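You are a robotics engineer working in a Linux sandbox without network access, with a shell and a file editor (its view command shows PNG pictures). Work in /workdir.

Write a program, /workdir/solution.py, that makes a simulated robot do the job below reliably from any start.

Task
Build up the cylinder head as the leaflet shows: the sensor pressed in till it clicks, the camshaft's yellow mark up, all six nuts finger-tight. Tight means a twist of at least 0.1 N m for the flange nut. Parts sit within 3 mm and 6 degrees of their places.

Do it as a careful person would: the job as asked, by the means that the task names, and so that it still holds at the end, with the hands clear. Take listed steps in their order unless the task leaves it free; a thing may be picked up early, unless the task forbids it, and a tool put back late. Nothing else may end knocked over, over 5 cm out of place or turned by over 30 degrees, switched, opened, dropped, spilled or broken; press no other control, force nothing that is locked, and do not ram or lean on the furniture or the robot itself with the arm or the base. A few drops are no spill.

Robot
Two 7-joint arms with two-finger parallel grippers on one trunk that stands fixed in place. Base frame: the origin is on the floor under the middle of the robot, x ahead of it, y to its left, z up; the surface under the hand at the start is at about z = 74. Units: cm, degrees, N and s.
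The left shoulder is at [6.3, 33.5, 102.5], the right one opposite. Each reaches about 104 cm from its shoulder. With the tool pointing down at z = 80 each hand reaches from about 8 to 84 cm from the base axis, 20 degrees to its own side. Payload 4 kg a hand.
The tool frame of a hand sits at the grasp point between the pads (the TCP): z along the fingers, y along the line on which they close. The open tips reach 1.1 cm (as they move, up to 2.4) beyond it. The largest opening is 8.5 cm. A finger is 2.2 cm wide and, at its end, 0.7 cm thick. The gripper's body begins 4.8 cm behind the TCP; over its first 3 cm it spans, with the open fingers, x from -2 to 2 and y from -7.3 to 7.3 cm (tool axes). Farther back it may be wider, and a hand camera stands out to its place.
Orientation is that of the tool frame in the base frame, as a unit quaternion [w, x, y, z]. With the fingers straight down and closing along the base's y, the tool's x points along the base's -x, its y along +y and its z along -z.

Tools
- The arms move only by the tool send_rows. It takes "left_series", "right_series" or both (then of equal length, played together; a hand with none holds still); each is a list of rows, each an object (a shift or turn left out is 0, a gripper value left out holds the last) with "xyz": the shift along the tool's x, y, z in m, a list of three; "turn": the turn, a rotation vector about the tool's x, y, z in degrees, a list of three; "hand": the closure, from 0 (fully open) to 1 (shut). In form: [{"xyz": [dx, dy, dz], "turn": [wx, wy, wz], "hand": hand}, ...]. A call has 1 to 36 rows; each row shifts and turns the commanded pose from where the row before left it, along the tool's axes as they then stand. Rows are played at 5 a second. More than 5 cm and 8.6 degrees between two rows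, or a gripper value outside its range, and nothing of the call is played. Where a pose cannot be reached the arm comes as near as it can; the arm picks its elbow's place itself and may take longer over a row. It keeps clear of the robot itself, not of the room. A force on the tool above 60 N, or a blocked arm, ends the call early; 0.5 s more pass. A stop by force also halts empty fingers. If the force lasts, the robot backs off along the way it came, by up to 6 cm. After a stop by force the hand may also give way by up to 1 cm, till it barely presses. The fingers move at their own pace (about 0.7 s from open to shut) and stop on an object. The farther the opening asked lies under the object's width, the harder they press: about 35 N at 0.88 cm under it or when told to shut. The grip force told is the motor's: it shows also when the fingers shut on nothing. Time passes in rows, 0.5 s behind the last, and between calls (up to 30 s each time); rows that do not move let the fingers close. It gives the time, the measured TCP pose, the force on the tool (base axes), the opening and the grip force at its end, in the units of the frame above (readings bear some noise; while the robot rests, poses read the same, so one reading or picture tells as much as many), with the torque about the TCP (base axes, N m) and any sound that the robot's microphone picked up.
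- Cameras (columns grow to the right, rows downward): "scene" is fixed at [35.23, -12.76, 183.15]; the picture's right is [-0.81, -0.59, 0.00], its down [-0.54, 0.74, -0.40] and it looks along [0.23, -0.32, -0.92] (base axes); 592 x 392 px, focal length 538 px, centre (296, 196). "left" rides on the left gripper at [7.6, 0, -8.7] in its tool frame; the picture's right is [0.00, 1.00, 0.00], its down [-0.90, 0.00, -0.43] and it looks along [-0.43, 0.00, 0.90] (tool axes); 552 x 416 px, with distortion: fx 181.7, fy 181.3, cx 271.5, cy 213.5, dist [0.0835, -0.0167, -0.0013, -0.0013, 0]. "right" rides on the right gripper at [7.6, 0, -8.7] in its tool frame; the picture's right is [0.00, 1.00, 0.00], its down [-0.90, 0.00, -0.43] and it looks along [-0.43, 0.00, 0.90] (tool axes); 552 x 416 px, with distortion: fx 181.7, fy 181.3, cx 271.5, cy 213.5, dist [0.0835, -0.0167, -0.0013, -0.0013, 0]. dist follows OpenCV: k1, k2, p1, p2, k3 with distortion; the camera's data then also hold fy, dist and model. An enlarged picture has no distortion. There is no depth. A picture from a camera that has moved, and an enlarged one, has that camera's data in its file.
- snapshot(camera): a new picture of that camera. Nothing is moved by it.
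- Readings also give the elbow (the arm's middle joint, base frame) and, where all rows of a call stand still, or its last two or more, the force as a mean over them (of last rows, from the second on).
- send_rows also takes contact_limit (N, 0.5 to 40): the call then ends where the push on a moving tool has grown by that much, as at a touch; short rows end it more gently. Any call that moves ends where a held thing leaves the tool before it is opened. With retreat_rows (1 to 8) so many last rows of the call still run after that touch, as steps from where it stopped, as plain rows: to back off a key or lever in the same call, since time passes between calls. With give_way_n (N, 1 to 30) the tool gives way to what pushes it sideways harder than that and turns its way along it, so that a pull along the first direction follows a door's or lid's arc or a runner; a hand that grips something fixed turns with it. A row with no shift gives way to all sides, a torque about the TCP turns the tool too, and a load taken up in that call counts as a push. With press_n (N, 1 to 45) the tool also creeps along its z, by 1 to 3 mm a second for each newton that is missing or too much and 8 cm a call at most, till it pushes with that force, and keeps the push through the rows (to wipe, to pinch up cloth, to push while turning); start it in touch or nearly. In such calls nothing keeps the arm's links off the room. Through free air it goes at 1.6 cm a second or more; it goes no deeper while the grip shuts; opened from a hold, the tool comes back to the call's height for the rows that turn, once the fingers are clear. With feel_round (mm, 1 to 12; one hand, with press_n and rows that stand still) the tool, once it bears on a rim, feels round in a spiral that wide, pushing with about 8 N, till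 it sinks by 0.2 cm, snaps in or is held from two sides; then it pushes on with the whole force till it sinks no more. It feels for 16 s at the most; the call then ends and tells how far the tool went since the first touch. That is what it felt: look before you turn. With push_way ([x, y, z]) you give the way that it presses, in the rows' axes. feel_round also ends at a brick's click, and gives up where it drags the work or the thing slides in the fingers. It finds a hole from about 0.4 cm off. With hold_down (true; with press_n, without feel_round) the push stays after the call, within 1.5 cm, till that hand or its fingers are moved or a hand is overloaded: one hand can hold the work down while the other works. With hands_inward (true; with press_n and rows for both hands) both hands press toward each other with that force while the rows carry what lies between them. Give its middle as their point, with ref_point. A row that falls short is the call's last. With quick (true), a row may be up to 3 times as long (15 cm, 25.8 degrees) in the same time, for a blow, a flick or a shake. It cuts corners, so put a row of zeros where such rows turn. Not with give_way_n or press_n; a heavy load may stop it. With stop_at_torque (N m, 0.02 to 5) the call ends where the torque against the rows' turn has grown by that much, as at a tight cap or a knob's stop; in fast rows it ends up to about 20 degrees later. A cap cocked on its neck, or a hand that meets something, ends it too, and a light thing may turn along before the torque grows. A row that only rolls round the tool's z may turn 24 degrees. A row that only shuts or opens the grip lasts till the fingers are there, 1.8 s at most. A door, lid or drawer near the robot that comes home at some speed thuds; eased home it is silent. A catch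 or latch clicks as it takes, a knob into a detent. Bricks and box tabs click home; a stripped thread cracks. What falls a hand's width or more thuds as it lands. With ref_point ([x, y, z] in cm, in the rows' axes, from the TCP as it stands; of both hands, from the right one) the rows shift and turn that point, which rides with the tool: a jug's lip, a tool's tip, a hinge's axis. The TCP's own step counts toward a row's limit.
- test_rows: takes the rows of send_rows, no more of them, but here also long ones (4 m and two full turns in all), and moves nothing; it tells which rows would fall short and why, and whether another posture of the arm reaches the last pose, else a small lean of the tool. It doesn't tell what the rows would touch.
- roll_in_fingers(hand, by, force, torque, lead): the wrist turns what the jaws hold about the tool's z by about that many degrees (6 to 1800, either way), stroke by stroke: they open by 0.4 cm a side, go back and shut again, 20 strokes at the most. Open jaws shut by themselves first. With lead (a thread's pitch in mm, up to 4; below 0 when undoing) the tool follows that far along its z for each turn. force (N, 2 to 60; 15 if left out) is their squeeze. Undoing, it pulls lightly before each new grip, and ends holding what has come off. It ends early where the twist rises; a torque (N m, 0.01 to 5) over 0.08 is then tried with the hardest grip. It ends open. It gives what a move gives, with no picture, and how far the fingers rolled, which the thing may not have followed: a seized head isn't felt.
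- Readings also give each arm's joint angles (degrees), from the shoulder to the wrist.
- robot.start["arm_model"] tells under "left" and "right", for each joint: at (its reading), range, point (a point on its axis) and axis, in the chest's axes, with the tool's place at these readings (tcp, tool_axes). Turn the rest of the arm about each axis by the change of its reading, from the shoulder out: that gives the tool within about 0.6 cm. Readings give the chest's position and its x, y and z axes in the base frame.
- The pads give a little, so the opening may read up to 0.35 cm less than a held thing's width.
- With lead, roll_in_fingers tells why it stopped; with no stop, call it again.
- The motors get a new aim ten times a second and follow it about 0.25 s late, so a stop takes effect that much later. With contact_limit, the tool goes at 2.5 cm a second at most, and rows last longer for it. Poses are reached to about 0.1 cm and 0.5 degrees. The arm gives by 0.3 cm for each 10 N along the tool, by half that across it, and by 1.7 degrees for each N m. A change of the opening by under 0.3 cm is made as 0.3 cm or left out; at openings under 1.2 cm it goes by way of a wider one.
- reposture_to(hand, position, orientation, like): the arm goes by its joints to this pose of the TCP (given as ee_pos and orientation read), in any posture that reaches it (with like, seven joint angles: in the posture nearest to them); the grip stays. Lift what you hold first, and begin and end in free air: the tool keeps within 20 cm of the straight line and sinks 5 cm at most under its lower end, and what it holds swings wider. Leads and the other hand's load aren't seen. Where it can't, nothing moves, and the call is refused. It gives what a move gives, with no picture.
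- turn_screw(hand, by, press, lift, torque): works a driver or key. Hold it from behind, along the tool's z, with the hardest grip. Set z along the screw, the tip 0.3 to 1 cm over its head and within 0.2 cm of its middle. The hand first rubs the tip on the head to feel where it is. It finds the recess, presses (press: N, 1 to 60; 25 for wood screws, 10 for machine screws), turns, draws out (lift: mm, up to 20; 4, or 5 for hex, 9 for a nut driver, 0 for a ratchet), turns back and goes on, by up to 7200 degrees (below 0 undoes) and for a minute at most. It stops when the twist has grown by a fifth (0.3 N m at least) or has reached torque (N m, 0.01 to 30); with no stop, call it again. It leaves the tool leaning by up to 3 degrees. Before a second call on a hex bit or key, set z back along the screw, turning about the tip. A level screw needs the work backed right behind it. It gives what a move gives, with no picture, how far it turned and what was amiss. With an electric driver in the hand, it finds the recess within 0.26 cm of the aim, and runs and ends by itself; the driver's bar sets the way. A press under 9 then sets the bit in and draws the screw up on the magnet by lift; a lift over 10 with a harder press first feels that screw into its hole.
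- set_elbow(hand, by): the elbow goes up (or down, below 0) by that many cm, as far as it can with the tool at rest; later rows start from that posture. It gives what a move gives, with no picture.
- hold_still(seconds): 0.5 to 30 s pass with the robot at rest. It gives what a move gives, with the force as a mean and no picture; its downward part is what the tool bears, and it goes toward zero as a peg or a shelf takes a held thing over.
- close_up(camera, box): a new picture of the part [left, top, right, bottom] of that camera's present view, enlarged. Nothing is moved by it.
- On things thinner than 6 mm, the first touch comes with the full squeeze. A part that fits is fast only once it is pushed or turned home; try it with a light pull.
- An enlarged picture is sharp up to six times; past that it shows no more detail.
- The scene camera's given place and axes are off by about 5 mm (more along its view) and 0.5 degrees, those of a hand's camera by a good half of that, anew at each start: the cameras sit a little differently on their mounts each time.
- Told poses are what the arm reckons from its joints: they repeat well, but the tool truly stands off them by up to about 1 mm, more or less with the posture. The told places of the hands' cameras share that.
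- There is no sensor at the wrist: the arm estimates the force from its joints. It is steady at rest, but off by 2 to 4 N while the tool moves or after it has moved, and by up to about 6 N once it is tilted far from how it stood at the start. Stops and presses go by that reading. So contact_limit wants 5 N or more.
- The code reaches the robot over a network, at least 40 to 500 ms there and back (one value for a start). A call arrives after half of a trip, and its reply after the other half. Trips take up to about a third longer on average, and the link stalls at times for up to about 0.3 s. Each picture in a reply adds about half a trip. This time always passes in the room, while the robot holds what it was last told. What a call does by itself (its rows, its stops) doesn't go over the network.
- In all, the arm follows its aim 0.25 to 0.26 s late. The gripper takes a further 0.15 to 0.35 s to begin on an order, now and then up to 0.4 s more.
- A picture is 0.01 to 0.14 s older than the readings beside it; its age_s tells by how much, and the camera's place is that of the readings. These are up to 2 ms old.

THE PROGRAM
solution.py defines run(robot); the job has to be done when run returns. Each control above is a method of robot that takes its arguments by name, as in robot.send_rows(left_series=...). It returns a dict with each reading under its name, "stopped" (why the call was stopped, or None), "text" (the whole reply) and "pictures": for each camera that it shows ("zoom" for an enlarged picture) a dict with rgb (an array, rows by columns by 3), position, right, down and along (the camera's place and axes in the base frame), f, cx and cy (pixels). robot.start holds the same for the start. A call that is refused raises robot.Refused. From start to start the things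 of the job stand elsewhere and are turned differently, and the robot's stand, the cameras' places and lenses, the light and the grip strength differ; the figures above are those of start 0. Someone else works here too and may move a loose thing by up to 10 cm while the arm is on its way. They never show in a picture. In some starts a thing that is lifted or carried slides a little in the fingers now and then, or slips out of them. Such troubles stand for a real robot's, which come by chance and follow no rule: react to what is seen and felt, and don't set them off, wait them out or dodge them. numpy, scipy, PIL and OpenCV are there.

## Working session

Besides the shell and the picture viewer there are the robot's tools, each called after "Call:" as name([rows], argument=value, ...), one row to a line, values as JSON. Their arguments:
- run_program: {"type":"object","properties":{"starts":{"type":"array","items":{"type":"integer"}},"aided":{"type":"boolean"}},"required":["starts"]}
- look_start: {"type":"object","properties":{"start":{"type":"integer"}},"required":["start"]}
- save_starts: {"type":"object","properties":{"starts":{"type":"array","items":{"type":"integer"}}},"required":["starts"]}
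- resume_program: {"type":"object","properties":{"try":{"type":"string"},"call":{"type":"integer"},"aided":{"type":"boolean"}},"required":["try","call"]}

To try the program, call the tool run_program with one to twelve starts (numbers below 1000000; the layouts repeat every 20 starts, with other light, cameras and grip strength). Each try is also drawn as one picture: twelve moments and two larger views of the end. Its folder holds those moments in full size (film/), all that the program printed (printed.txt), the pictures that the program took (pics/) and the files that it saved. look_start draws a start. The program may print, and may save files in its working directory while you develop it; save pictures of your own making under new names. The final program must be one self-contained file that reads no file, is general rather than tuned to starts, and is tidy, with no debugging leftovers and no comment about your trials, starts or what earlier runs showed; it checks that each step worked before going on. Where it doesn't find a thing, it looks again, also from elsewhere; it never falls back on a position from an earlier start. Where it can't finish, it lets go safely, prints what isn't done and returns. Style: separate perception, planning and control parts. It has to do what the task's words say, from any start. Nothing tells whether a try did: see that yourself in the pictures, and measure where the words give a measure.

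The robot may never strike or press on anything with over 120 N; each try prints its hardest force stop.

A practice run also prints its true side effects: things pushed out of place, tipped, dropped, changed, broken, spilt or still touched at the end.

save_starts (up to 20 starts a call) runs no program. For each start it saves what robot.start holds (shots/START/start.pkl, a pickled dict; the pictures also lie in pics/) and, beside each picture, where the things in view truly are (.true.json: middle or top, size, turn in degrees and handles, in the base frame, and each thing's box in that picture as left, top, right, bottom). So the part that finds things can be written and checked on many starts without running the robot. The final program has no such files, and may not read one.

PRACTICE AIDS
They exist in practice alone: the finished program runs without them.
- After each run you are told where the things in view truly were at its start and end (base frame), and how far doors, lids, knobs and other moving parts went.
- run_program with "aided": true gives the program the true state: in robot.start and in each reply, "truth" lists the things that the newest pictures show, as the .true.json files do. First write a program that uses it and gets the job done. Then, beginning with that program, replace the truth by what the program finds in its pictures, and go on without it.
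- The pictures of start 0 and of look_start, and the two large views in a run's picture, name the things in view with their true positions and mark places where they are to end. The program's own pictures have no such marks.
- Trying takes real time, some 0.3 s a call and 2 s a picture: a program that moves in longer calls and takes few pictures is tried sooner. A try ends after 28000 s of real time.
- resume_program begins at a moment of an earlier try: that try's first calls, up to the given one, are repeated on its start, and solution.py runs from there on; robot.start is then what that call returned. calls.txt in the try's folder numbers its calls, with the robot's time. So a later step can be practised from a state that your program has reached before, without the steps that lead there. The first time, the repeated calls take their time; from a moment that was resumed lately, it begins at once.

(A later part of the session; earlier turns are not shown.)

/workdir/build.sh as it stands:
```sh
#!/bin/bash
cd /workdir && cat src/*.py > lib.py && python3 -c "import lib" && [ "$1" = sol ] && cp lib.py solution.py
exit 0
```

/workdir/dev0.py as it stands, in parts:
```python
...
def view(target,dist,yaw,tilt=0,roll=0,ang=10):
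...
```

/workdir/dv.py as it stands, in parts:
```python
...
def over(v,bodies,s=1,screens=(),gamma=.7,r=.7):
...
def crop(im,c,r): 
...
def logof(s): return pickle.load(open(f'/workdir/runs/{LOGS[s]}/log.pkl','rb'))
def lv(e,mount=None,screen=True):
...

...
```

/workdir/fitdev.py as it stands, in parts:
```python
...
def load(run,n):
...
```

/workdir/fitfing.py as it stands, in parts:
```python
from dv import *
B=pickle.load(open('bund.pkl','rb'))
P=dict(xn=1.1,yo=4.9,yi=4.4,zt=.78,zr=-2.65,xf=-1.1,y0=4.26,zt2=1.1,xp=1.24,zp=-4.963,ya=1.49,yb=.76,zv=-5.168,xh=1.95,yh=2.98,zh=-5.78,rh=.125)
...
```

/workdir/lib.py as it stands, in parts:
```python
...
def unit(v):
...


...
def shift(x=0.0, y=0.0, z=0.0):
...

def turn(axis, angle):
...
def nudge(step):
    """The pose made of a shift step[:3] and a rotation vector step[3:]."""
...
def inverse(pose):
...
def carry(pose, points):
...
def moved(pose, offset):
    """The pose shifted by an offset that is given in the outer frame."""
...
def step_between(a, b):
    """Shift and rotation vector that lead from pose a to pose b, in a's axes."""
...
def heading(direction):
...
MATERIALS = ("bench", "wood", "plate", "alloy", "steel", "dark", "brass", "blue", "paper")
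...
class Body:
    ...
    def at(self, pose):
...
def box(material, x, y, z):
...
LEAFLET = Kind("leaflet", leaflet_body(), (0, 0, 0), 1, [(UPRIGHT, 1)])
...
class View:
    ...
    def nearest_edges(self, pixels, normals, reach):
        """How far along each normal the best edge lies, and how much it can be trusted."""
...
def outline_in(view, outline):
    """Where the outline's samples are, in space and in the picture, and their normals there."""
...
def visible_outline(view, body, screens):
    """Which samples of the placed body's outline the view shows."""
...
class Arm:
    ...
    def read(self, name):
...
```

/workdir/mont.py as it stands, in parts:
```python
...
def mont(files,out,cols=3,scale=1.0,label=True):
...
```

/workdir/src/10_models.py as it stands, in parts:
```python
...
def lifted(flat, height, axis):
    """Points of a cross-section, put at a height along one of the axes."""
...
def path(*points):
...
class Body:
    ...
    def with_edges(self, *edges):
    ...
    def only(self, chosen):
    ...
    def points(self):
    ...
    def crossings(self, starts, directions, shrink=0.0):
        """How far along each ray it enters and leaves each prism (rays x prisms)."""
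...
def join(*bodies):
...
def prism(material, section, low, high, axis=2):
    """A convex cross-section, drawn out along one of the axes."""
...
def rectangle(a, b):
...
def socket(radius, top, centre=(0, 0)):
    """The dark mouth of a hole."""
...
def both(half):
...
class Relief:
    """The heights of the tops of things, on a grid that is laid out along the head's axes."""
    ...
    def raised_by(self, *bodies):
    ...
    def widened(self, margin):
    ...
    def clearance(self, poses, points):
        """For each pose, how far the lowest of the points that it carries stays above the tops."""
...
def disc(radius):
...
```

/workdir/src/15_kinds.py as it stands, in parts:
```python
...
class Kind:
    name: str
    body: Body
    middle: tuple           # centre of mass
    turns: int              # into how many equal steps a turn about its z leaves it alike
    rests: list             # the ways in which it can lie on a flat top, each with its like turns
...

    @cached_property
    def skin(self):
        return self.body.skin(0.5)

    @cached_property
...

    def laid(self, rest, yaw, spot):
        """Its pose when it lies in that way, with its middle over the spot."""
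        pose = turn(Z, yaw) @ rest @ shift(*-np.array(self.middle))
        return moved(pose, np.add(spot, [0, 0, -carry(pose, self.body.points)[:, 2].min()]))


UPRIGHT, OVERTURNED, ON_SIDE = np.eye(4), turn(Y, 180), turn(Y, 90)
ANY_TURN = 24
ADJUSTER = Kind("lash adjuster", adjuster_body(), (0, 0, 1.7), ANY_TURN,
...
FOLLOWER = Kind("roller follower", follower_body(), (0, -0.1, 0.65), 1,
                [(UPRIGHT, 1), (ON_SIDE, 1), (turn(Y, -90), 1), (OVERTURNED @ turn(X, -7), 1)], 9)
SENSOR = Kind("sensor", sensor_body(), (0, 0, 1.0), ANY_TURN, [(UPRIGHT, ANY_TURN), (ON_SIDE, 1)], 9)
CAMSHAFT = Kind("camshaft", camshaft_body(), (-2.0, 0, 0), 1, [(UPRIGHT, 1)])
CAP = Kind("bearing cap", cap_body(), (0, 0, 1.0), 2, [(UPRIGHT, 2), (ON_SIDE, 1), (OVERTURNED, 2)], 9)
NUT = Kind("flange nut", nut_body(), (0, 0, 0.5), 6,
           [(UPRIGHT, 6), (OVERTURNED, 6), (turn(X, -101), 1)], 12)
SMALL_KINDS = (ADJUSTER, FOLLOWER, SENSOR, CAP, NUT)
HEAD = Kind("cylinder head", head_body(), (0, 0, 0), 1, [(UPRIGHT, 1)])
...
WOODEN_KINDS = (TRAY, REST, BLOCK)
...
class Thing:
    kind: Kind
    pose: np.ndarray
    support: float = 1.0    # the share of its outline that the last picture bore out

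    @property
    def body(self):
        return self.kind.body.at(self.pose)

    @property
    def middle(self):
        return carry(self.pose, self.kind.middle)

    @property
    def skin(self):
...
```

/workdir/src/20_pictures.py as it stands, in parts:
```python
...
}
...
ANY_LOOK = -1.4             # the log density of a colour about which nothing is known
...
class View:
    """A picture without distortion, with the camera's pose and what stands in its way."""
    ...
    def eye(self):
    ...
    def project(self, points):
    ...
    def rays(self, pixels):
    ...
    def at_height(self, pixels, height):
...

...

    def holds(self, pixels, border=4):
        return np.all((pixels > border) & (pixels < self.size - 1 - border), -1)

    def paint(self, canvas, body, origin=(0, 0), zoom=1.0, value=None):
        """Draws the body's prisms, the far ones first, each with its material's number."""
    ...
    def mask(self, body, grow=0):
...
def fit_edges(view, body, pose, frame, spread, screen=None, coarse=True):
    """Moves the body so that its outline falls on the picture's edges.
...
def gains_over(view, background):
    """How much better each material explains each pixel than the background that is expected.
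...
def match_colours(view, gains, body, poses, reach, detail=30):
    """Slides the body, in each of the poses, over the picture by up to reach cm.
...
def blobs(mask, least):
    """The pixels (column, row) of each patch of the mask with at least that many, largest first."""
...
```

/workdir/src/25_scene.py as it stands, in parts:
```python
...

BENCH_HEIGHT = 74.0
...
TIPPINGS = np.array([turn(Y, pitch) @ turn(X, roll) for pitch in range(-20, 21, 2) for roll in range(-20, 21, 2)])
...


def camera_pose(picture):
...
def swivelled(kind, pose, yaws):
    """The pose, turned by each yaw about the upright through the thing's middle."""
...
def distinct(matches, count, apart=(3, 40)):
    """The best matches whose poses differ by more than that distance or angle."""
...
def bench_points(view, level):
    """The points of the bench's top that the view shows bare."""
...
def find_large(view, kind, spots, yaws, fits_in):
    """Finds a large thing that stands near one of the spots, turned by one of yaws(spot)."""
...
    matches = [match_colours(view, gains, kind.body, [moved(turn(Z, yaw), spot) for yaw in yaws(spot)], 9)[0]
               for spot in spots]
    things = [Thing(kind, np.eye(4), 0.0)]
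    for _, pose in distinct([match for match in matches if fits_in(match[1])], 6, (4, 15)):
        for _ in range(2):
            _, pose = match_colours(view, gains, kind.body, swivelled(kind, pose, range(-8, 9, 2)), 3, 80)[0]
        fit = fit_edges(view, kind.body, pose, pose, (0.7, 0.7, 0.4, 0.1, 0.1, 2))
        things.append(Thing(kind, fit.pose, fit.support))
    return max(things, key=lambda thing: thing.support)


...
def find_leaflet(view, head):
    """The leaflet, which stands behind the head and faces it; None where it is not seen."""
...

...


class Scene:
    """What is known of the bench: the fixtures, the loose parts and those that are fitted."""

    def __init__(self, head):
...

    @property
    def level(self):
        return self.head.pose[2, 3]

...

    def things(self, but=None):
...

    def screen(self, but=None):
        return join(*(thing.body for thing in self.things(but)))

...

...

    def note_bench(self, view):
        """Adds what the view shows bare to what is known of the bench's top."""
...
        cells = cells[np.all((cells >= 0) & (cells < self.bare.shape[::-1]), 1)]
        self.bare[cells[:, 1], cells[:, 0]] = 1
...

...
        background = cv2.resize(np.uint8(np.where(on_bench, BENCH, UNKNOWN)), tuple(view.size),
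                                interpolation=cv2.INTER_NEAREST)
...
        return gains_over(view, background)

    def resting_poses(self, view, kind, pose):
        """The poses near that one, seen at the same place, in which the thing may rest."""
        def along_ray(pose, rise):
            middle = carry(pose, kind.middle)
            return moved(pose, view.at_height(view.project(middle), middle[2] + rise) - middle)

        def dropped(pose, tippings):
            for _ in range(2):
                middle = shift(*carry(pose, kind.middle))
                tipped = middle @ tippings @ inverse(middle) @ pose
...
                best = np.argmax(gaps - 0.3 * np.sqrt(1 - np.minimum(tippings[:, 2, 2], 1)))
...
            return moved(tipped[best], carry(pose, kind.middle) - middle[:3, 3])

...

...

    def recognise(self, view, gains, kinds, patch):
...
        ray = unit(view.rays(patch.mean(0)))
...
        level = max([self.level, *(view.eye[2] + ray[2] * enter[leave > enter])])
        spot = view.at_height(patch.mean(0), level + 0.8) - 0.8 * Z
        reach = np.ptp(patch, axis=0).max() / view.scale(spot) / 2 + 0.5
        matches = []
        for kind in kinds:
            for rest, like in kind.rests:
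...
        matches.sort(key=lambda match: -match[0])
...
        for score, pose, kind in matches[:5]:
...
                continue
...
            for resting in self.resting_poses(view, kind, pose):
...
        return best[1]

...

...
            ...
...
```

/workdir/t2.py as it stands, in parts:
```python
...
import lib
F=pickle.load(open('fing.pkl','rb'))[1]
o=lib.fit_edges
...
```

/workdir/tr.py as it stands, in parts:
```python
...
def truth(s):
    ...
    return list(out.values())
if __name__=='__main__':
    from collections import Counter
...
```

```bash
cd /workdir && export OMP_NUM_THREADS=1 OPENBLAS_NUM_THREADS=1 && python3 - <<'E'
s=open('src/25_scene.py').read()
s=s[:s.index('class Scene:')]
s=s.replace('''TIPPINGS = np.array([turn(Y, pitch) @ turn(X, roll) for pitch in range(-20, 21, 2) for roll in range(-20, 21, 2)])
''','''TIPPINGS = np.array([turn(Y, pitch) @ turn(X, roll) for pitch in range(-20, 21, 2) for roll in range(-20, 21, 2)])
FLAT_TOPS = [MATERIALS.index(name) for name in ("bench", "wood", "plate")]
''')
s=s.replace('''    gains = gains_over(view, np.full(view.size[::-1], BENCH))
''','''    gains = gains_over(view, np.where(view.blocked, UNKNOWN, BENCH))
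''')
s+='''class Scene:
    """What is known of the bench: the fixtures, the loose parts and those that are fitted."""

    def __init__(self, head):
        self.head, self.fixtures = head, [head]
        self.loose, self.fitted, self.clutter = [], [], []
        self.lay_ground()
        self.bare = np.zeros(self.ground.heights[::10, ::10].shape, np.uint8)
        self.bench = np.float32(carry(head.pose, lifted(rectangle(both(20), both(10)), 0, 2))[:, :2])

    @property
    def level(self):
        return self.head.pose[2, 3]

    def lay_ground(self):
        self.ground = Relief(self.head.pose).raised_by(*(thing.body for thing in self.fixtures))
        self.footing = self.ground.widened(-0.2)

    def things(self, but=None):
        return [thing for thing in (*self.fixtures, *self.fitted, *self.loose) if thing is not but]

    def screen(self, but=None):
        return join(*(thing.body for thing in self.things(but)))

    def one(self, kind):
        return next((thing for thing in self.things() if thing.kind is kind), None)

    def inland(self, points):
        """How far each point lies inside the bench's known outline."""
        sides = unit(np.roll(self.bench, -1, 0) - self.bench)[:, ::-1] * [-1, 1]
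        return (points[..., :2] @ sides.T - np.sum(sides * self.bench, 1)).min(-1)

    def note_bench(self, view):
        """Adds what the view shows bare to what is known of the bench's top."""
        cells = np.int32(np.round(self.ground.cells(bench_points(view, self.level)) / 10))
        cells = cells[np.all((cells >= 0) & (cells < self.bare.shape[::-1]), 1)]
        self.bare[cells[:, 1], cells[:, 0]] = 1
        for whole in blobs(cv2.morphologyEx(self.bare, cv2.MORPH_CLOSE, disc(2)), 100)[:1]:
            corners = carry(self.ground.frame, lifted(whole + Relief.LOW, 0, 2))[:, :2]
            self.bench = cv2.convexHull(np.float32(np.vstack([corners, self.bench])))[:, 0]

    def gains(self, view, known):
        """The colour gains over the flat tops of the bench and of the known things."""
        rows, columns = np.mgrid[2:view.size[1]:4, 2:view.size[0]:4]
        on_bench = self.inland(view.at_height(np.dstack([columns, rows]), self.level)) > 0.3
        background = cv2.resize(np.uint8(np.where(on_bench, BENCH, UNKNOWN)), tuple(view.size),
                                interpolation=cv2.INTER_NEAREST)
        view.paint(background, join(*(thing.body for thing in known)))
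        plain = np.uint8(np.isin(background, FLAT_TOPS) & ~view.blocked)
        background[cv2.erode(plain, disc(1 + 0.08 * view.scale_at_height(self.level))) == 0] = UNKNOWN
        return gains_over(view, background)

    def resting_poses(self, view, kind, pose):
        """The poses near that one, seen at the same place, in which the thing may rest."""
        def along_ray(pose, rise):
            middle = carry(pose, kind.middle)
            return moved(pose, view.at_height(view.project(middle), middle[2] + rise) - middle)

        def dropped(pose, tippings):
            for _ in range(2):
                middle = shift(*carry(pose, kind.middle))
                tipped = middle @ tippings @ inverse(middle) @ pose
                gaps = self.footing.clearance(tipped, kind.skin)
                best = np.argmax(gaps - 0.3 * np.sqrt(1 - np.minimum(tippings[:, 2, 2], 1)))
                pose = along_ray(pose, -gaps[best])
            return moved(tipped[best], carry(pose, kind.middle) - middle[:3, 3])

        poses = [along_ray(pose, self.level - carry(pose, kind.skin)[:, 2].min())]
        if kind not in WOODEN_KINDS:
            poses = [dropped(pose, TIPPINGS), dropped(pose, np.eye(4)[None]), *poses]
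        return [pose for _, pose in distinct([(-index, pose) for index, pose in enumerate(poses)], 3, (0.25, 1))]

    def settle(self, view, kind, pose, leeway, screen):
        """Fits the thing to the view's edges; a tipped thing is free to tip further."""
        flat = np.abs(pose[2, :3]).max() > 0.9998 and kind is not CAMSHAFT
        swing = leeway * 30 / kind.radius
        spread = (leeway, leeway, 0.05, 0.2, 0.2, swing) if flat else (leeway, leeway, 0.15, 3, 3, swing)
        fit = fit_edges(view, kind.body, pose, shift(*carry(pose, kind.middle)), spread, screen)
        return Thing(kind, fit.pose, fit.support)

    def recognise(self, view, gains, kinds, patch):
        """The thing of one of these kinds that best explains a patch of the picture, or None."""
        screen = join(*(thing.body for thing in self.fixtures))
        ray = unit(view.rays(patch.mean(0)))
        enter, leave = screen.crossings([view.eye], [ray])
        level = max([self.level, *(view.eye[2] + ray[2] * enter[leave > enter])])
        spot = view.at_height(patch.mean(0), level + 0.8) - 0.8 * Z
        reach = np.ptp(patch, axis=0).max() / view.scale(spot) / 2 + 0.5
        matches = []
        for kind in kinds:
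            for rest, like in kind.rests:
                poses = [kind.laid(rest, yaw, spot) for yaw in range(0, 360 // like, 15 if kind.radius < 5 else 6)]
                found = match_colours(view, gains, kind.body, poses, max(reach, kind.radius / 2), 24 + 2 * kind.radius)
                matches += [(*match, kind) for match in distinct(found, 2)]
        matches.sort(key=lambda match: -match[0])
        best = 0.0, None
        for score, pose, kind in matches[:5]:
            if score < max(0.55 * matches[0][0], 0.3 * kind.radius ** 1.5):
                continue
            score, pose = match_colours(view, gains, kind.body, swivelled(kind, pose, range(-8, 9, 2)), 0.5, 70)[0]
            for resting in self.resting_poses(view, kind, pose):
                if kind is CAMSHAFT:
                    resting = marked_roll(view, resting)
                thing = self.settle(view, kind, resting, 0.12 + 0.015 * kind.radius, screen)
                merit = thing.support + 0.5 * score / matches[0][0]
                if merit > best[0] and thing.support > LEAST_SUPPORT:
                    best = merit, thing
        return best[1]

    def share_seen(self, view, thing):
        """The share of the thing that the view can show."""
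        pixels = view.project(thing.skin)
        inner = view.holds(pixels)
        column, row = np.int32(pixels[inner]).T
        return np.sum(~view.blocked[row, column]) / len(pixels)

    def observe(self, view, kinds, beliefs, afresh=None):
        """Brings the beliefs about things of these kinds in line with the view."""
        whole = 0.9 if kinds is SMALL_KINDS else 0.55
        doubted = []
        for thing in [thing for thing in beliefs if thing.kind in kinds and self.share_seen(view, thing) > whole]:
            again = self.settle(view, thing.kind, thing.pose, 0.1, self.screen(but=thing))
            if again.support > 0.65 and thing is not afresh:
                thing.pose, thing.support = again.pose, again.support
            else:
                beliefs.remove(thing)
                doubted.append(thing)
        gains = self.gains(view, self.things())
        scale = view.scale_at_height(self.level)
        odd = gains[..., WOOD if kinds is WOODEN_KINDS else UNKNOWN] > 1.2
        odd = cv2.morphologyEx(np.uint8(odd), cv2.MORPH_OPEN, disc(0.13 * scale))
        left = odd.copy()
        while True:
            wanted = [kind for kind in kinds if sum(thing.kind is kind for thing in self.things()) < kind.most]
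            patches = wanted and blobs(cv2.morphologyEx(left, cv2.MORPH_CLOSE, disc(0.2 * scale)),
                                       0.35 * (scale * min(kind.radius for kind in wanted)) ** 1.7)
            if not patches:
                break
            thing = self.recognise(view, gains, wanted, patches[0])
            covered = thing and view.mask(thing.body, 0.2 * scale)
            if thing and np.any(left[covered]) and self.share_seen(view, thing) > whole:
                beliefs.append(thing)
                gains[covered], left[covered] = 0, 0
            else:
                left[patches[0][:, 1], patches[0][:, 0]] = 0
        for thing in doubted:
            region = view.mask(thing.body)
            if np.mean((left | odd)[region] & (gains[region].any(1))) > 0.2 or not gains[region].any() and not any(
                    np.linalg.norm(other.middle - thing.middle) < thing.kind.radius for other in beliefs):
                beliefs.append(thing)
'''
s=s.replace('''class Scene:''','''def marked_roll(view, pose):
    """The camshaft's pose, rolled so that its mark falls where the view shows yellow."""
    rolled = [pose @ turn(X, roll) for roll in range(0, 360, 5)]
    yellow = np.clip(view.looks[..., MATERIALS.index("brass")] - view.looks[..., [BENCH, WOOD, UNKNOWN]].max(2), 0, 1)
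    mark = CAMSHAFT.body.only(CAMSHAFT.body.materials == MATERIALS.index("brass"))
    return max(rolled, key=lambda pose: yellow[view.mask(mark.at(pose))].sum())


class Scene:''')
s=s.replace("BENCH_HEIGHT = 74.0\n","BENCH_HEIGHT = 74.0\nLEAST_SUPPORT = 0.45\n")
open('src/25_scene.py','w').write(s)

s=open('src/20_pictures.py').read()
s=s.replace('BENCH, UNKNOWN = MATERIALS.index("bench"), len(MATERIALS)','BENCH, WOOD, UNKNOWN = MATERIALS.index("bench"), MATERIALS.index("wood"), len(MATERIALS)')
s=s.replace('''    def holds(self''','''    def scale_at_height(self, height):
        return self.scale(self.at_height(self.size / 2, height))

    def holds(self''')
s=s.replace('''    @cached_property
    def looks(self):''','''    @cached_property
    def blocked(self):
        return self.mask(self.screen, 6) if self.screen else np.zeros(self.size[::-1], bool)

    @cached_property
    def looks(self):''')
open('src/20_pictures.py','w').write(s)

s=open('src/15_kinds.py').read()
s=s.replace('''    rests: list             # the ways in which it can lie on a flat top, each with its like turns
''','''    rests: list             # the ways in which it can lie on a flat top, each with its like turns
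    most: int = 1           # how many may be believed to be there
''')
s=s.replace('''    def laid(''','''    @cached_property
    def radius(self):
        return np.linalg.norm(self.skin - self.middle, axis=1).max()

    def laid(''')
s=s.replace("[(UPRIGHT, ANY_TURN), (ON_SIDE, 1)])\nFOLL","[(UPRIGHT, ANY_TURN), (ON_SIDE, 1)], 9)\nFOLL").replace("turn(X, -7), 1)])","turn(X, -7), 1)], 9)").replace("(ON_SIDE, 1)])\nCAMS","(ON_SIDE, 1)], 9)\nCAMS").replace("(OVERTURNED, 2)])","(OVERTURNED, 2)], 9)").replace("(turn(X, -101), 1)])","(turn(X, -101), 1)], 12)")
s+='''
    @property
    def skin(self):
        return carry(self.pose, self.kind.skin)
'''
open('src/15_kinds.py','w').write(s)
E
./build.sh; cat > t3.py <<'E'
from dv import *
from tr import truth
B=pickle.load(open('bund.pkl','rb')); F=pickle.load(open('fing.pkl','rb'))[1]
def cal(s,e): return lv(e,e['mount']@nudge(F[s,e['side']]))
def survey(s,pics=None):
    L=logof(s); sc=Scene(Thing(HEAD,B[s][0])); t=time.time()
    p=[e for e in L if e['tag']=='scene'][0]; v=View(p['p'],B[s][0]@inverse(p['head'])@camera_pose(p['p'])); sc.note_bench(v)
    lf=find_leaflet(v,sc.head)
    if lf: sc.fixtures.append(lf)
    W=[cal(s,e) for e in L if e['tag']=='wide']
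    for v in W:
        sc.note_bench(v); sc.observe(v,WOODEN_KINDS,sc.fixtures); sc.lay_ground(); sc.observe(v,(CAMSHAFT,),sc.loose)
    t1=time.time()-t
    T=[cal(s,e) for e in L if e['tag']=='tile']
    for v in T: sc.observe(v,SMALL_KINDS,sc.loose)
    return sc,W,T,t1,time.time()-t
def report(s,sc):
    from collections import Counter
    print(s,dict(Counter(t.kind.name.split()[-1] for t in sc.things())))
    for t in truth(s%20):
        c=np.array(t.get('centre',[0,0,0])); k=[x for x in sc.loose if x.kind.name==t['name']]
        if t['name'] not in [q.name for q in (*SMALL_KINDS,CAMSHAFT)]: continue
        ce=lambda x: carry(x.pose,(x.kind.body.points.min(0)+x.kind.body.points.max(0))/2)
        m=min(k,key=lambda x:np.linalg.norm(ce(x)-c),default=None)
        d=ce(m)-c if m else np.full(3,99)
        if np.abs(d).max()>.25: print('   off',t['name'],c,d.round(2),m and round(m.support,2))
    print('   low',[(t.kind.name,round(float(t.support),2),carry(inverse(sc.head.pose),t.middle).round(0).tolist()) for t in sc.things() if t.support<.65])
if __name__=='__main__':
    I=[]
    for s in map(int,sys.argv[1:]):
        sc,W,T,t1,t2=survey(s); report(s,sc); print('   time',round(t1,1),round(t2,1))
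        I+=[over(v,[t.body for t in sc.things()],1,r=.5) for v in W]; pickle.dump([(t.kind.name,t.pose,t.support) for t in sc.things()],open(f'v/sc{s}.pkl','wb'))
    mont(I,'v/a.png',3,1)
E
python3 t3.py 20 36 26 32 37 38 27
```

```text
20 {'head': 1, 'leaflet': 1, 'tray': 1, 'block': 1, 'rest': 1, 'camshaft': 1, 'sensor': 1, 'adjuster': 5, 'nut': 6, 'cap': 3, 'follower': 2}
   off roller follower [ 76.1 -49.1  74.9] [ 7.32  3.29 -0.03] 0.83
   off lash adjuster [ 48.5 -33.1  75.8] [ -8.16 -11.    -1.21] 0.51
   off roller follower [ 41.4 -43.7  74.9] [ 4.202e+01 -2.110e+00 -3.000e-02] 0.83
   off flange nut [ 48.3 -83.   74.6] [-0.25  0.05 -0.05] 0.82
   low [('camshaft rest', 0.63, [23.0, 1.0, -0.0]), ('camshaft', 0.65, [23.0, 3.0, 4.0]), ('lash adjuster', 0.51, [9.0, -11.0, 1.0]), ('lash adjuster', 0.5, [-12.0, 19.0, 1.0]), ('lash adjuster', 0.6, [-39.0, 4.0, 2.0]), ('lash adjuster', 0.58, [-31.0, 8.0, 2.0])]
   time 2.5 22.3
36 {'head': 1, 'leaflet': 1, 'rest': 1, 'block': 1, 'tray': 1, 'camshaft': 1, 'cap': 3, 'sensor': 1, 'follower': 3, 'adjuster': 7, 'nut': 6}
   off roller follower [15.5 69.4 75.8] [-3.44 13.17 -0.94] 0.8
   off lash adjuster [34.3 49.  76.6] [-0.19  0.05 -0.86] 0.72
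   low [('lash adjuster', 0.57, [-14.0, -5.0, 2.0]), ('lash adjuster', 0.63, [-32.0, -7.0, 1.0]), ('lash adjuster', 0.55, [-32.0, -6.0, 1.0])]
   time 2.7 20.6
26 {'head': 1, 'leaflet': 1, 'block': 1, 'tray': 1, 'camshaft': 1, 'adjuster': 4, 'cap': 3, 'sensor': 1, 'nut': 7, 'follower': 3}
   off lash adjuster [61.1 30.6 76.7] [ -8.69 -10.74  -2.12] 0.58
   off roller follower [53.  19.  74.9] [10.91  5.27 -0.04] 0.47
   off lash adjuster [52.8 11.3 75.8] [-0.39  8.56 -1.22] 0.58
   off roller follower [54.  48.4 75.4] [  9.91 -24.13  -0.54] 0.47
   off roller follower [63.9 24.8 74.7] [ 0.01 -0.53  0.16] 0.47
   off lash adjuster [55.6  8.2 75.8] [-3.19 11.66 -1.22] 0.58
   off roller follower [82.4 26.7 74.9] [-18.49  -2.43  -0.04] 0.47
   low [('camshaft', 0.62, [21.0, 3.0, 4.0]), ('lash adjuster', 0.58, [-13.0, -14.0, 1.0]), ('lash adjuster', 0.49, [-43.0, -12.0, 1.0]), ('roller follower', 0.47, [-18.0, -2.0, 1.0]), ('lash adjuster', 0.45, [-20.0, 18.0, 1.0]), ('lash adjuster', 0.62, [-36.0, 10.0, 2.0]), ('flange nut', 0.52, [18.0, -11.0, 1.0])]
   time 3.1 29.0
32 {'head': 1, 'leaflet': 1, 'rest': 1, 'block': 1, 'tray': 1, 'camshaft': 1, 'follower': 2, 'cap': 3, 'adjuster': 8, 'nut': 6, 'sensor': 1}
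   off roller follower [63.9 39.1 75.8] [ -7.38 -22.09  -1.02] 0.52
   off roller follower [55.1 29.  75.8] [  1.42 -11.99  -1.02] 0.52
   low [('lash adjuster', 0.54, [-28.0, -12.0, 1.0]), ('lash adjuster', 0.63, [-39.0, -1.0, 1.0]), ('lash adjuster', 0.6, [-38.0, -2.0, 1.0]), ('lash adjuster', 0.52, [-27.0, -11.0, 1.0]), ('roller follower', 0.52, [-15.0, -9.0, 1.0])]
   time 2.6 33.0
37 {'head': 1, 'leaflet': 1, 'tray': 1, 'block': 1, 'rest': 1, 'camshaft': 1, 'cap': 4, 'nut': 7, 'follower': 2, 'adjuster': 6, 'sensor': 1}
   off roller follower [55.8 29.7 75.3] [23.49  3.87 -0.42] 0.78
   off roller follower [53.5 23.1 74.9] [ 2.579e+01  1.047e+01 -2.000e-02] 0.78
   low [('camshaft rest', 0.61, [22.0, 4.0, -0.0]), ('bearing cap', 0.49, [-12.0, -8.0, 1.0]), ('flange nut', 0.49, [-14.0, -12.0, 1.0]), ('lash adjuster', 0.53, [-6.0, -13.0, 1.0]), ('lash adjuster', 0.51, [13.0, 6.0, 3.0]), ('sensor', 0.64, [-42.0, -4.0, 1.0]), ('lash adjuster', 0.57, [-18.0, -7.0, 1.0]), ('lash adjuster', 0.6, [-30.0, 6.0, 2.0])]
   time 2.2 23.1
38 {'head': 1, 'leaflet': 1, 'rest': 1, 'tray': 1, 'block': 1, 'camshaft': 1, 'follower': 4, 'adjuster': 3, 'nut': 6, 'sensor': 1, 'cap': 3}
   off lash adjuster [87.9 21.1 75.8] [-14.59   4.2   -0.05] 0.53
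   low [('block', 0.65, [-24.0, 9.0, 0.0]), ('sensor', 0.6, [-42.0, -5.0, 1.0]), ('lash adjuster', 0.53, [-29.0, 7.0, 2.0])]
   time 2.3 20.5
27 {'head': 1, 'leaflet': 1, 'rest': 1, 'tray': 1, 'block': 1, 'camshaft': 1, 'cap': 3, 'follower': 4, 'adjuster': 4, 'nut': 5, 'sensor': 1}
   off flange nut [68.5  7.2 74.6] [-4.27 11.11 -0.05] 0.76
   low [('camshaft', 0.45, [4.0, -11.0, 2.0]), ('sensor', 0.58, [-26.0, -14.0, 1.0]), ('lash adjuster', 0.56, [-34.0, 8.0, 2.0])]
   time 3.6 34.5
```

```bash
cd /workdir && python3 -c "
from PIL import Image
im=Image.open('v/a.png'); im.crop((0,416*2,1656,416*5)).save('v/b.png')"
```

```text
(no output)
```

View /workdir/v/b.png

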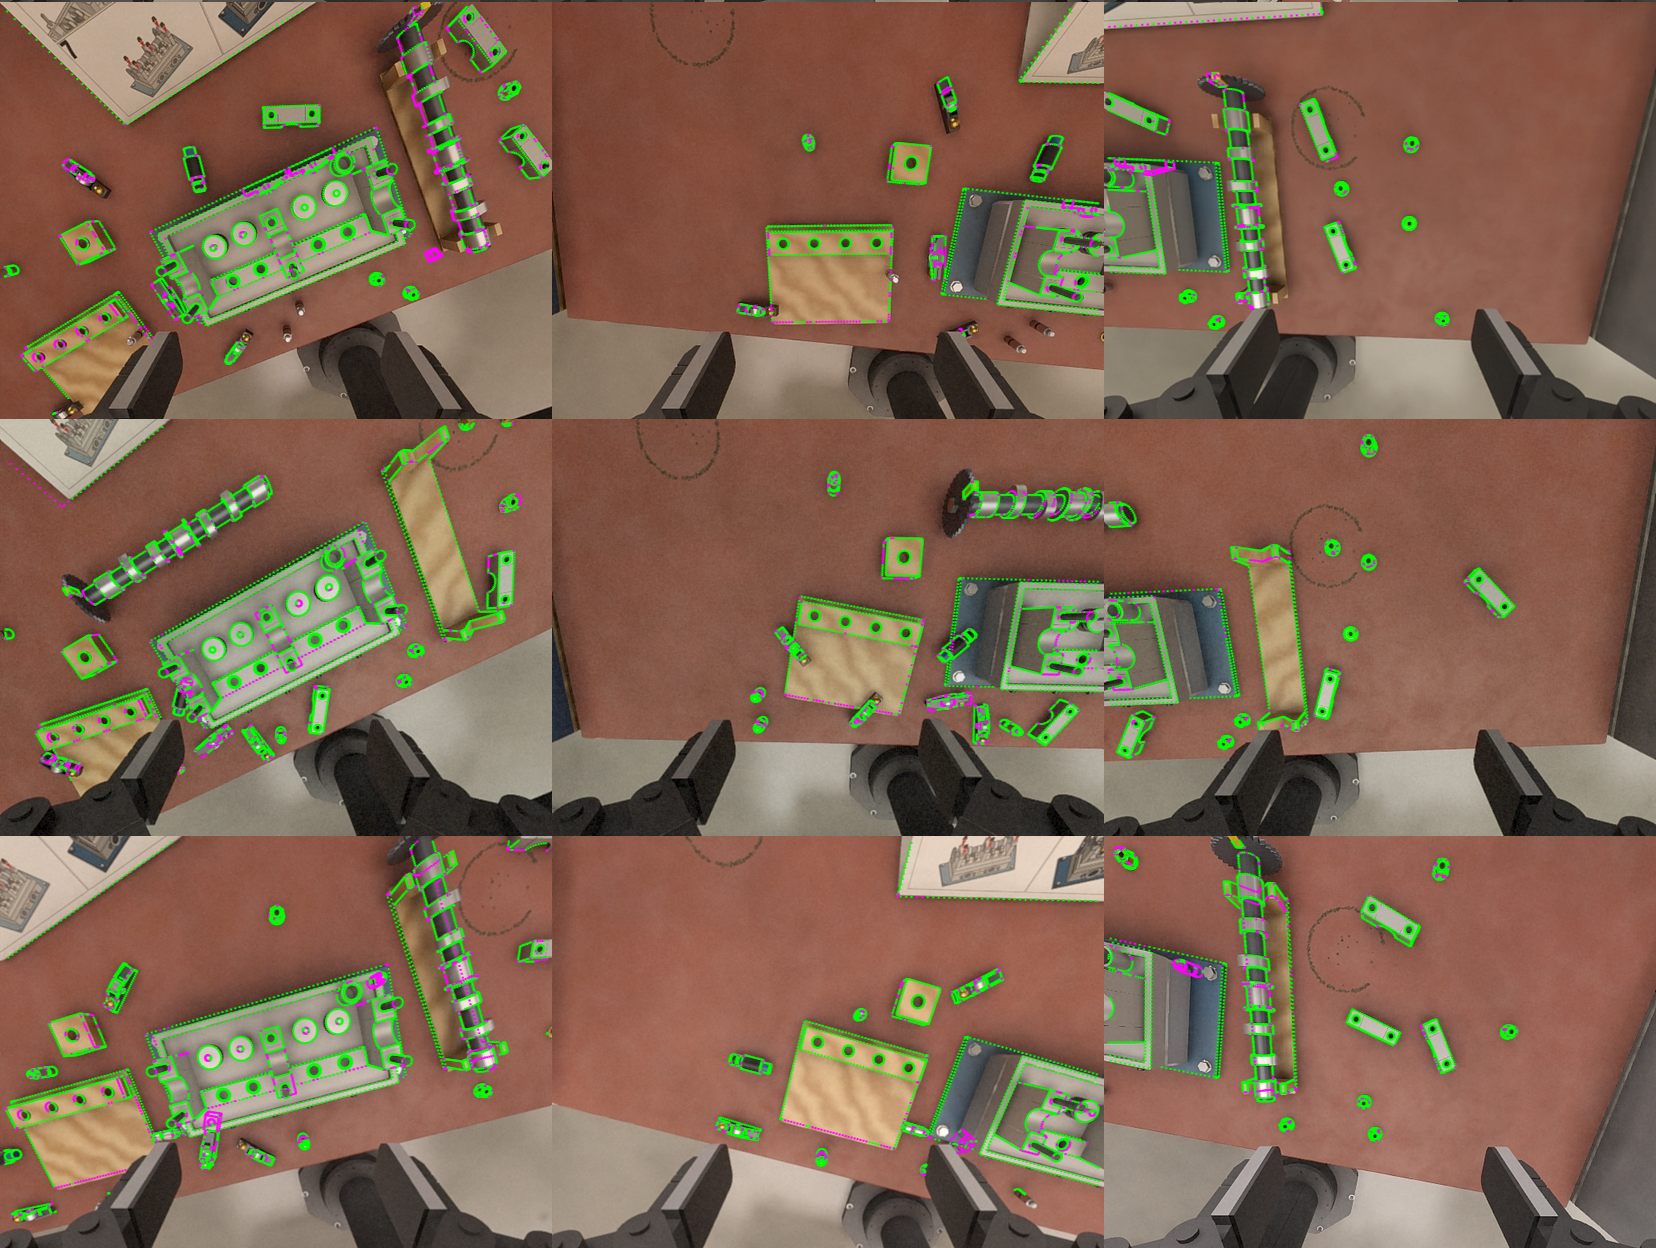

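```bash
cd /workdir && export OMP_NUM_THREADS=1 OPENBLAS_NUM_THREADS=1 && cat > t2.py <<'E'
from t3 import *
I=[]
for s in (20,36,26,32,37,38,27):
    T=[cal(s,e) for e in logof(s) if e['tag']=='tile']; row=[]
    for name in('lash adjuster','roller follower'):
        for t in truth(s%20):
            if t['name']==name:
                c=np.array(t['centre']); ok=[v for v in T if v.holds(v.project(c),45) and not v.blocked[tuple(np.int32(v.project(c))[::-1])]] or T
                v=max(ok,key=lambda v:-unit(c-v.eye)[2]+v.holds(v.project(c),10))
                row.append(cv2.resize(crop(v.rgb,np.clip(v.project(c),0,v.size-1),48),None,fx=2,fy=2,interpolation=cv2.INTER_CUBIC))
    I+=(row+[row[0]*0]*8)[:8]
mont(I,'v/a.png',8,1)
E
python3 t2.py
```

```text
(no output)
```

View /workdir/v/a.png

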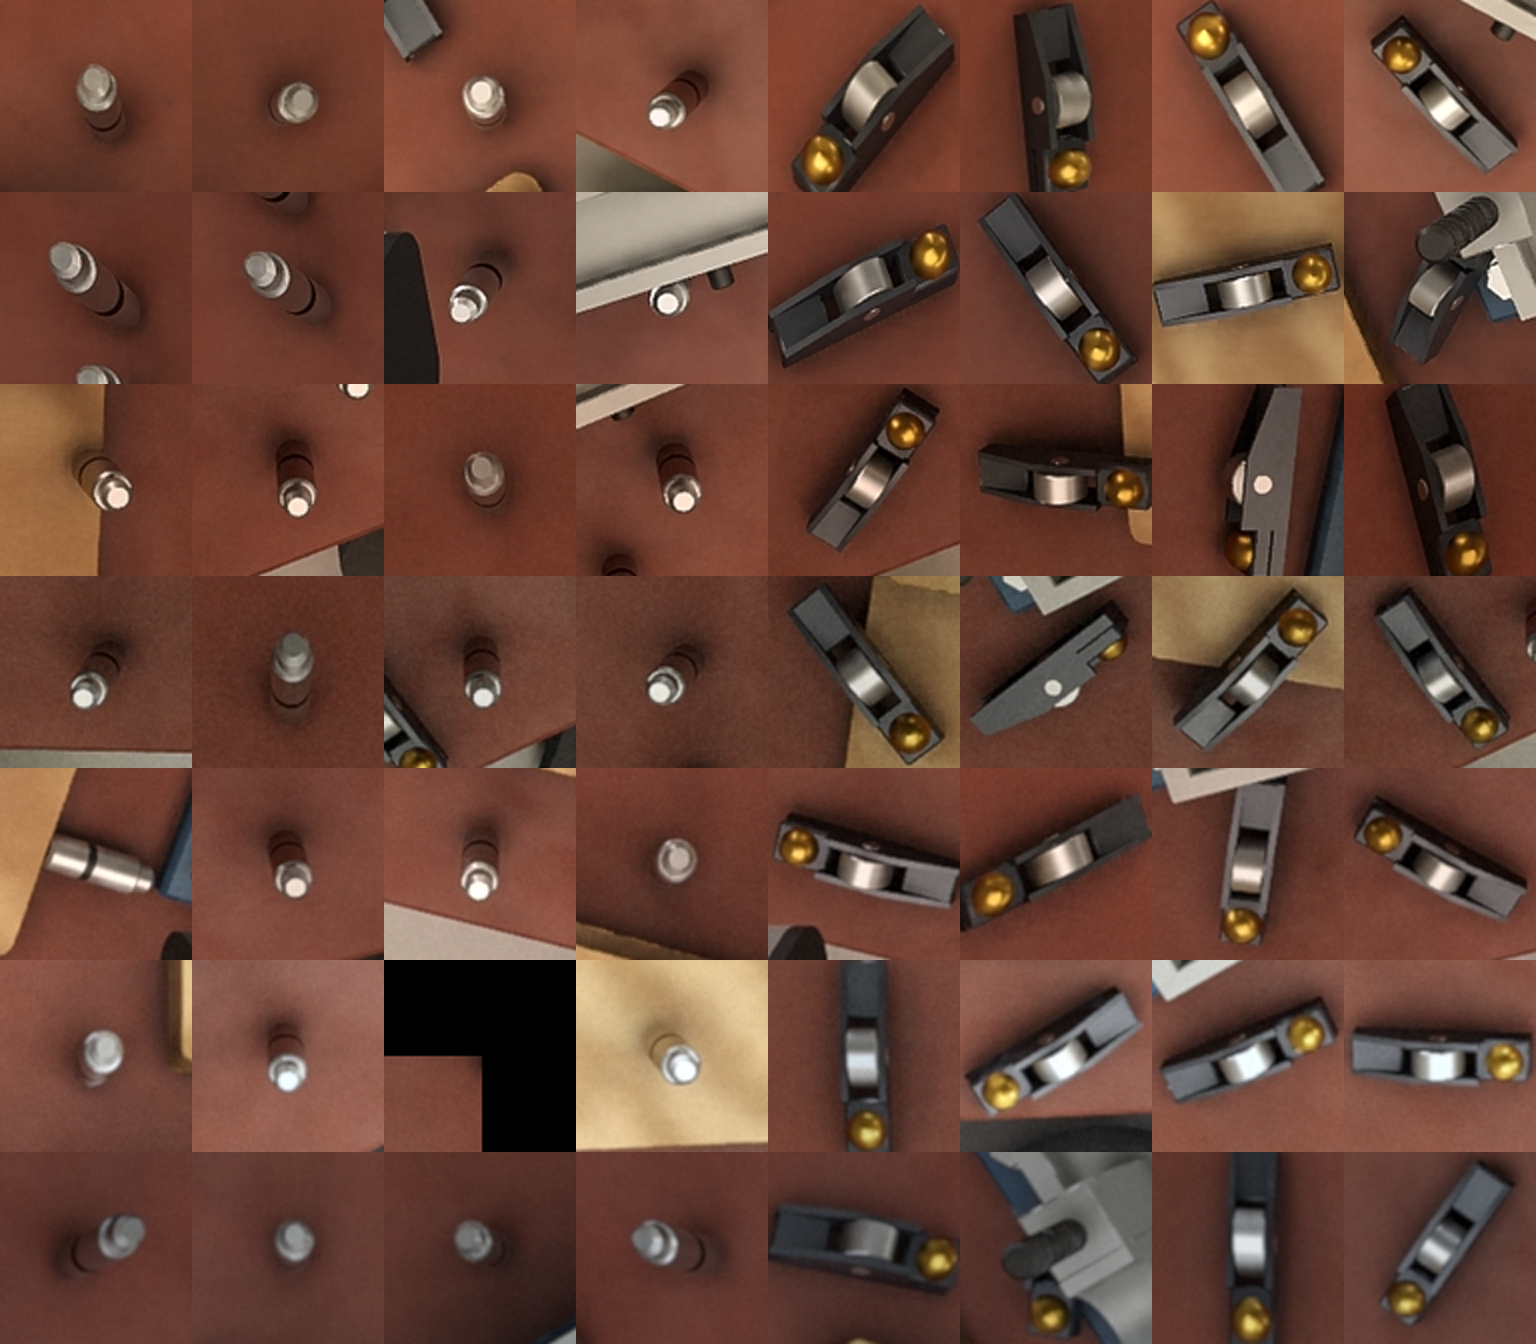

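```bash
cd /workdir && export OMP_NUM_THREADS=1 OPENBLAS_NUM_THREADS=1 && cat > t2.py <<'E'
from t3 import *
I=[]
def zoomed(v,b,c,R):
    s=330/(R*v.scale(c)); im=over(v,[b],s,r=.8); return crop(im,np.clip(v.project(c),0,v.size-1)*s,330)[80:-80]
for s,name,ks in((32,'camshaft rest',(0,1,2)),(38,'tray',(0,)),(27,'camshaft rest',(0,1))):
    S=pickle.load(open(f'v/sc{s}.pkl','rb')); kind={k.name:k for k in WOODEN_KINDS}[name]; P=[p for n,p,_ in S if n==name][0]
    V=[cal(s,e) for e in logof(s) if e['tag'] in('tile','wide')]
    for k in ks:
        c=carry(P,[0 if name=='tray' else (10.5,-10.5)[k%2],0,2]); ok=sorted([v for v in V if v.holds(v.project(c),50)],key=lambda v:-v.scale(c)+(k==2)*100*abs(unit(c-v.eye)[2]))
        I.append(zoomed(ok[0],kind.body.at(P),c,11 if name=='tray' else 6))
mont(I,'v/a.png',3,.8)
E
python3 t2.py
```

```text
(no output)
```

View /workdir/v/a.png

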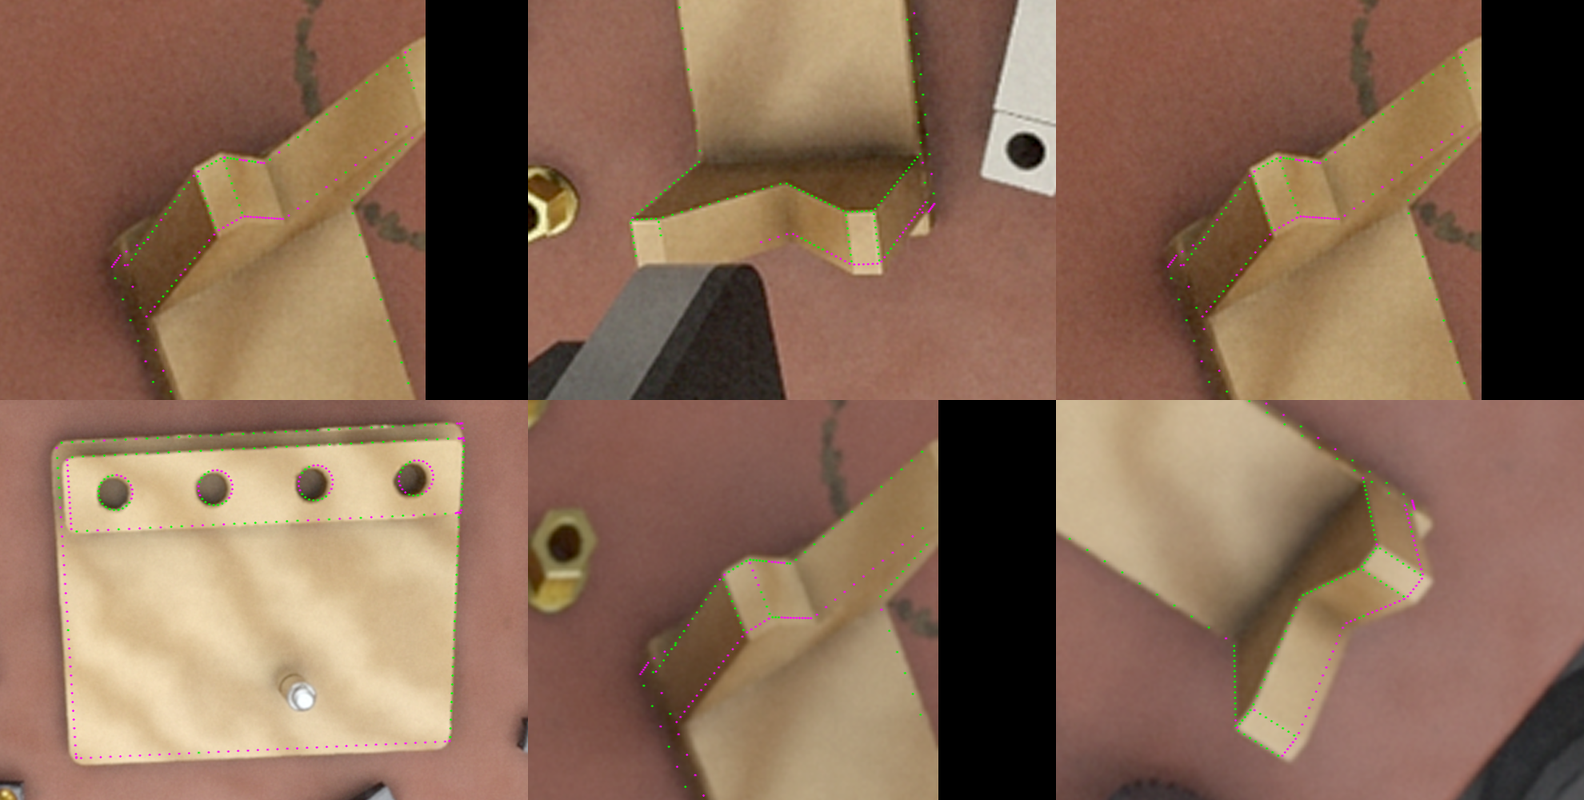

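```bash
cd /workdir && export OMP_NUM_THREADS=1 OPENBLAS_NUM_THREADS=1 && cat > pfit.py <<'E'
"""dev: fit shape parameters over many instances. inst: list of (pose, [views], screen, spread6)"""
from dv import *
def pfit(make,P,inst,iters=(5,4,3,2,2),sp0=.3,fixed=()):
    names=list(P); n0=len(P); x=np.r_[list(P.values()),np.zeros(6*len(inst))]; x0=x.copy()
    sp=np.r_[[1e-4 if k in fixed else sp0 for k in names],np.concatenate([i[3] for i in inst])]
    import lib
    oline,oring=lib.line,lib.ring
    for r in iters:
        # fixed sample counts: record counts on first build, replay on the others
        counts=[]; oc=np.ceil
        def rec(v): c=oc(v); counts.append(c); return c
        np.ceil=rec; b0=make(**dict(zip(names,x[:n0]))); Bs=[]
        for j in range(n0):
            it=iter(counts); np.ceil=lambda v: next(it); Bs.append(make(**dict(zip(names,x[:n0]+.003*np.eye(n0)[j]))))
        np.ceil=oc; J=[];O=[];T=[]
        for i,(pose,views,screen,_) in enumerate(inst):
            e=x[n0+6*i:n0+6*i+6]
            for v in views:
                b=b0.at(pose@nudge(e)); sh=visible_outline(v,b,(v.screen,screen))
                if sh.sum()<10: continue
                _,px,nr=outline_in(v,b.outline[sh]); off,tr=v.nearest_edges(px,nr,r); Jk=np.zeros((len(px),len(x)))
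                d=lambda bb: ((outline_in(v,bb.outline[sh])[1]-px)*nr).sum(1)/.003
                for j in range(n0): Jk[:,j]=d(Bs[j].at(pose@nudge(e)))
                for j in range(6): Jk[:,n0+6*i+j]=d(b0.at(pose@nudge(e+.003*np.eye(6)[j])))
                J.append(Jk);O.append(off);T.append(tr)
        J=np.vstack(J);O=np.concatenate(O);T=np.concatenate(T); d=np.zeros(len(x))
        for _ in range(6):
            w=T/(1+((J@d-O)/(.4*r))**2)**2; A=J.T@(J*w[:,None])+np.diag(1/sp**2); d=np.linalg.solve(A,J.T@(w*O)-(x-x0)/sp**2)
        x+=d
    sd=np.sqrt(np.diag(np.linalg.inv(A)))
    print({k:(round(float(v),3),round(float(s),3)) for k,v,s in zip(names,x,sd)})
    return dict(zip(names,x)),[i[0]@nudge(x[n0+6*k:n0+6*k+6]) for k,i in enumerate(inst)]
E
cat > t2.py <<'E'
from t3 import *
from pfit import pfit
def tray(hx,hy,t,bx,b0,b1,bt,r,hyy,p): return join(box("wood", both(hx), both(hy), (0, t)),box("wood", both(bx), (b0,b1), (t, bt)),*(socket(r, bt, (x*p, hyy)) for x in (-1.5, -.5, .5, 1.5)))
def block(h,t,r): return join(box("wood", both(h), both(h), (0, t)), socket(r, t))
def rest(L,W,t,xj,hj,w,top,wi,v):
    pieces = [box("wood", both(L), both(W), (0, t))]
    for x in (-xj, xj):
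        for side in (-1, 1):
            jaw = np.array([(0, t), (w, t), (w, top), (wi, top), (0, v)]) * (side, 1)
            pieces.append(prism("wood", jaw, x - hj, x + hj, 0).plain().with_edges(
                *(path(*lifted(jaw[1:], face, 0)) for face in (x - hj, x + hj)),
                *map(line, lifted(jaw[2:4], x - hj, 0), lifted(jaw[2:4], x + hj, 0))))
    return join(*pieces)
K={k.name:k for k in (*SMALL_KINDS,*WOODEN_KINDS,HEAD,LEAFLET,CAMSHAFT)}
VV={s:[cal(s,e) for e in logof(s) if e['tag'] in('tile','wide')] for s in (20,36,32,37,38,27)}
for name,mk,P in(('tray',tray,dict(hx=8.5,hy=7,t=.9,bx=8,b0=3.4,b1=6.4,bt=2.45,r=.64,hyy=4.9,p=4)),('block',block,dict(h=2.1,t=2.4,r=.75)),('camshaft rest',rest,dict(L=11.7,W=2.6,t=.6,xj=10.5,hj=.7,w=2.6,top=4.4,wi=2,v=2.4))):
    inst=[]
    for s,V in VV.items():
        S=pickle.load(open(f'v/sc{s}.pkl','rb')); pose=[p for n,p,_ in S if n==name][0]; pose=moved(turn(Z,heading(pose[:3,0])),[*pose[:2,3],74])
        inst.append((pose,[v for v in V if v.holds(v.project(pose[:3,3]),-60)],join(*(K[n].body.at(p) for n,p,_ in S if n in('camshaft','cylinder head'))),[.3,.3,.04,.01,.01,1]))
    _,ps=pfit(mk,P,inst); print([step_between(B[s][0],p)[[0,1,5]].round(1).tolist() for s,p in zip(VV,ps)])
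E
python3 t2.py
```

```text
{'hx': (8.501, 0.002), 'hy': (7.006, 0.002), 't': (0.832, 0.013), 'bx': (7.984, 0.003), 'b0': (3.308, 0.003), 'b1': (6.284, 0.003), 'bt': (2.219, 0.013), 'r': (0.657, 0.002), 'hyy': (4.792, 0.003), 'p': (3.988, 0.002)}
[[-28.3, -3.4, -0.1], [-28.5, -3.6, 0.2], [-29.6, -3.7, -9.0], [-28.5, -3.4, -0.1], [-28.5, -3.6, 0.2], [-28.5, -3.5, 0.1]]
{'h': (2.195, 0.002), 't': (2.097, 0.013), 'r': (0.761, 0.003)}
[[-23.8, 9.3, 179.9], [-24.1, 9.1, 90.0], [-24.0, 9.2, 89.8], [-24.0, 9.3, 89.5], [-24.1, 9.1, 90.0], [-24.0, 9.2, 89.7]]
{'L': (11.745, 0.007), 'W': (2.59, 0.002), 't': (0.676, 0.008), 'xj': (10.503, 0.002), 'hj': (0.708, 0.002), 'w': (2.61, 0.003), 'top': (4.375, 0.009), 'wi': (1.986, 0.003), 'v': (2.385, 0.015)}
[[23.1, 0.9, -86.0], [25.6, 4.3, 84.3], [22.8, -0.1, 89.9], [22.0, 3.9, 100.0], [22.8, 0.1, -89.9], [22.9, 0.1, 90.1]]
```

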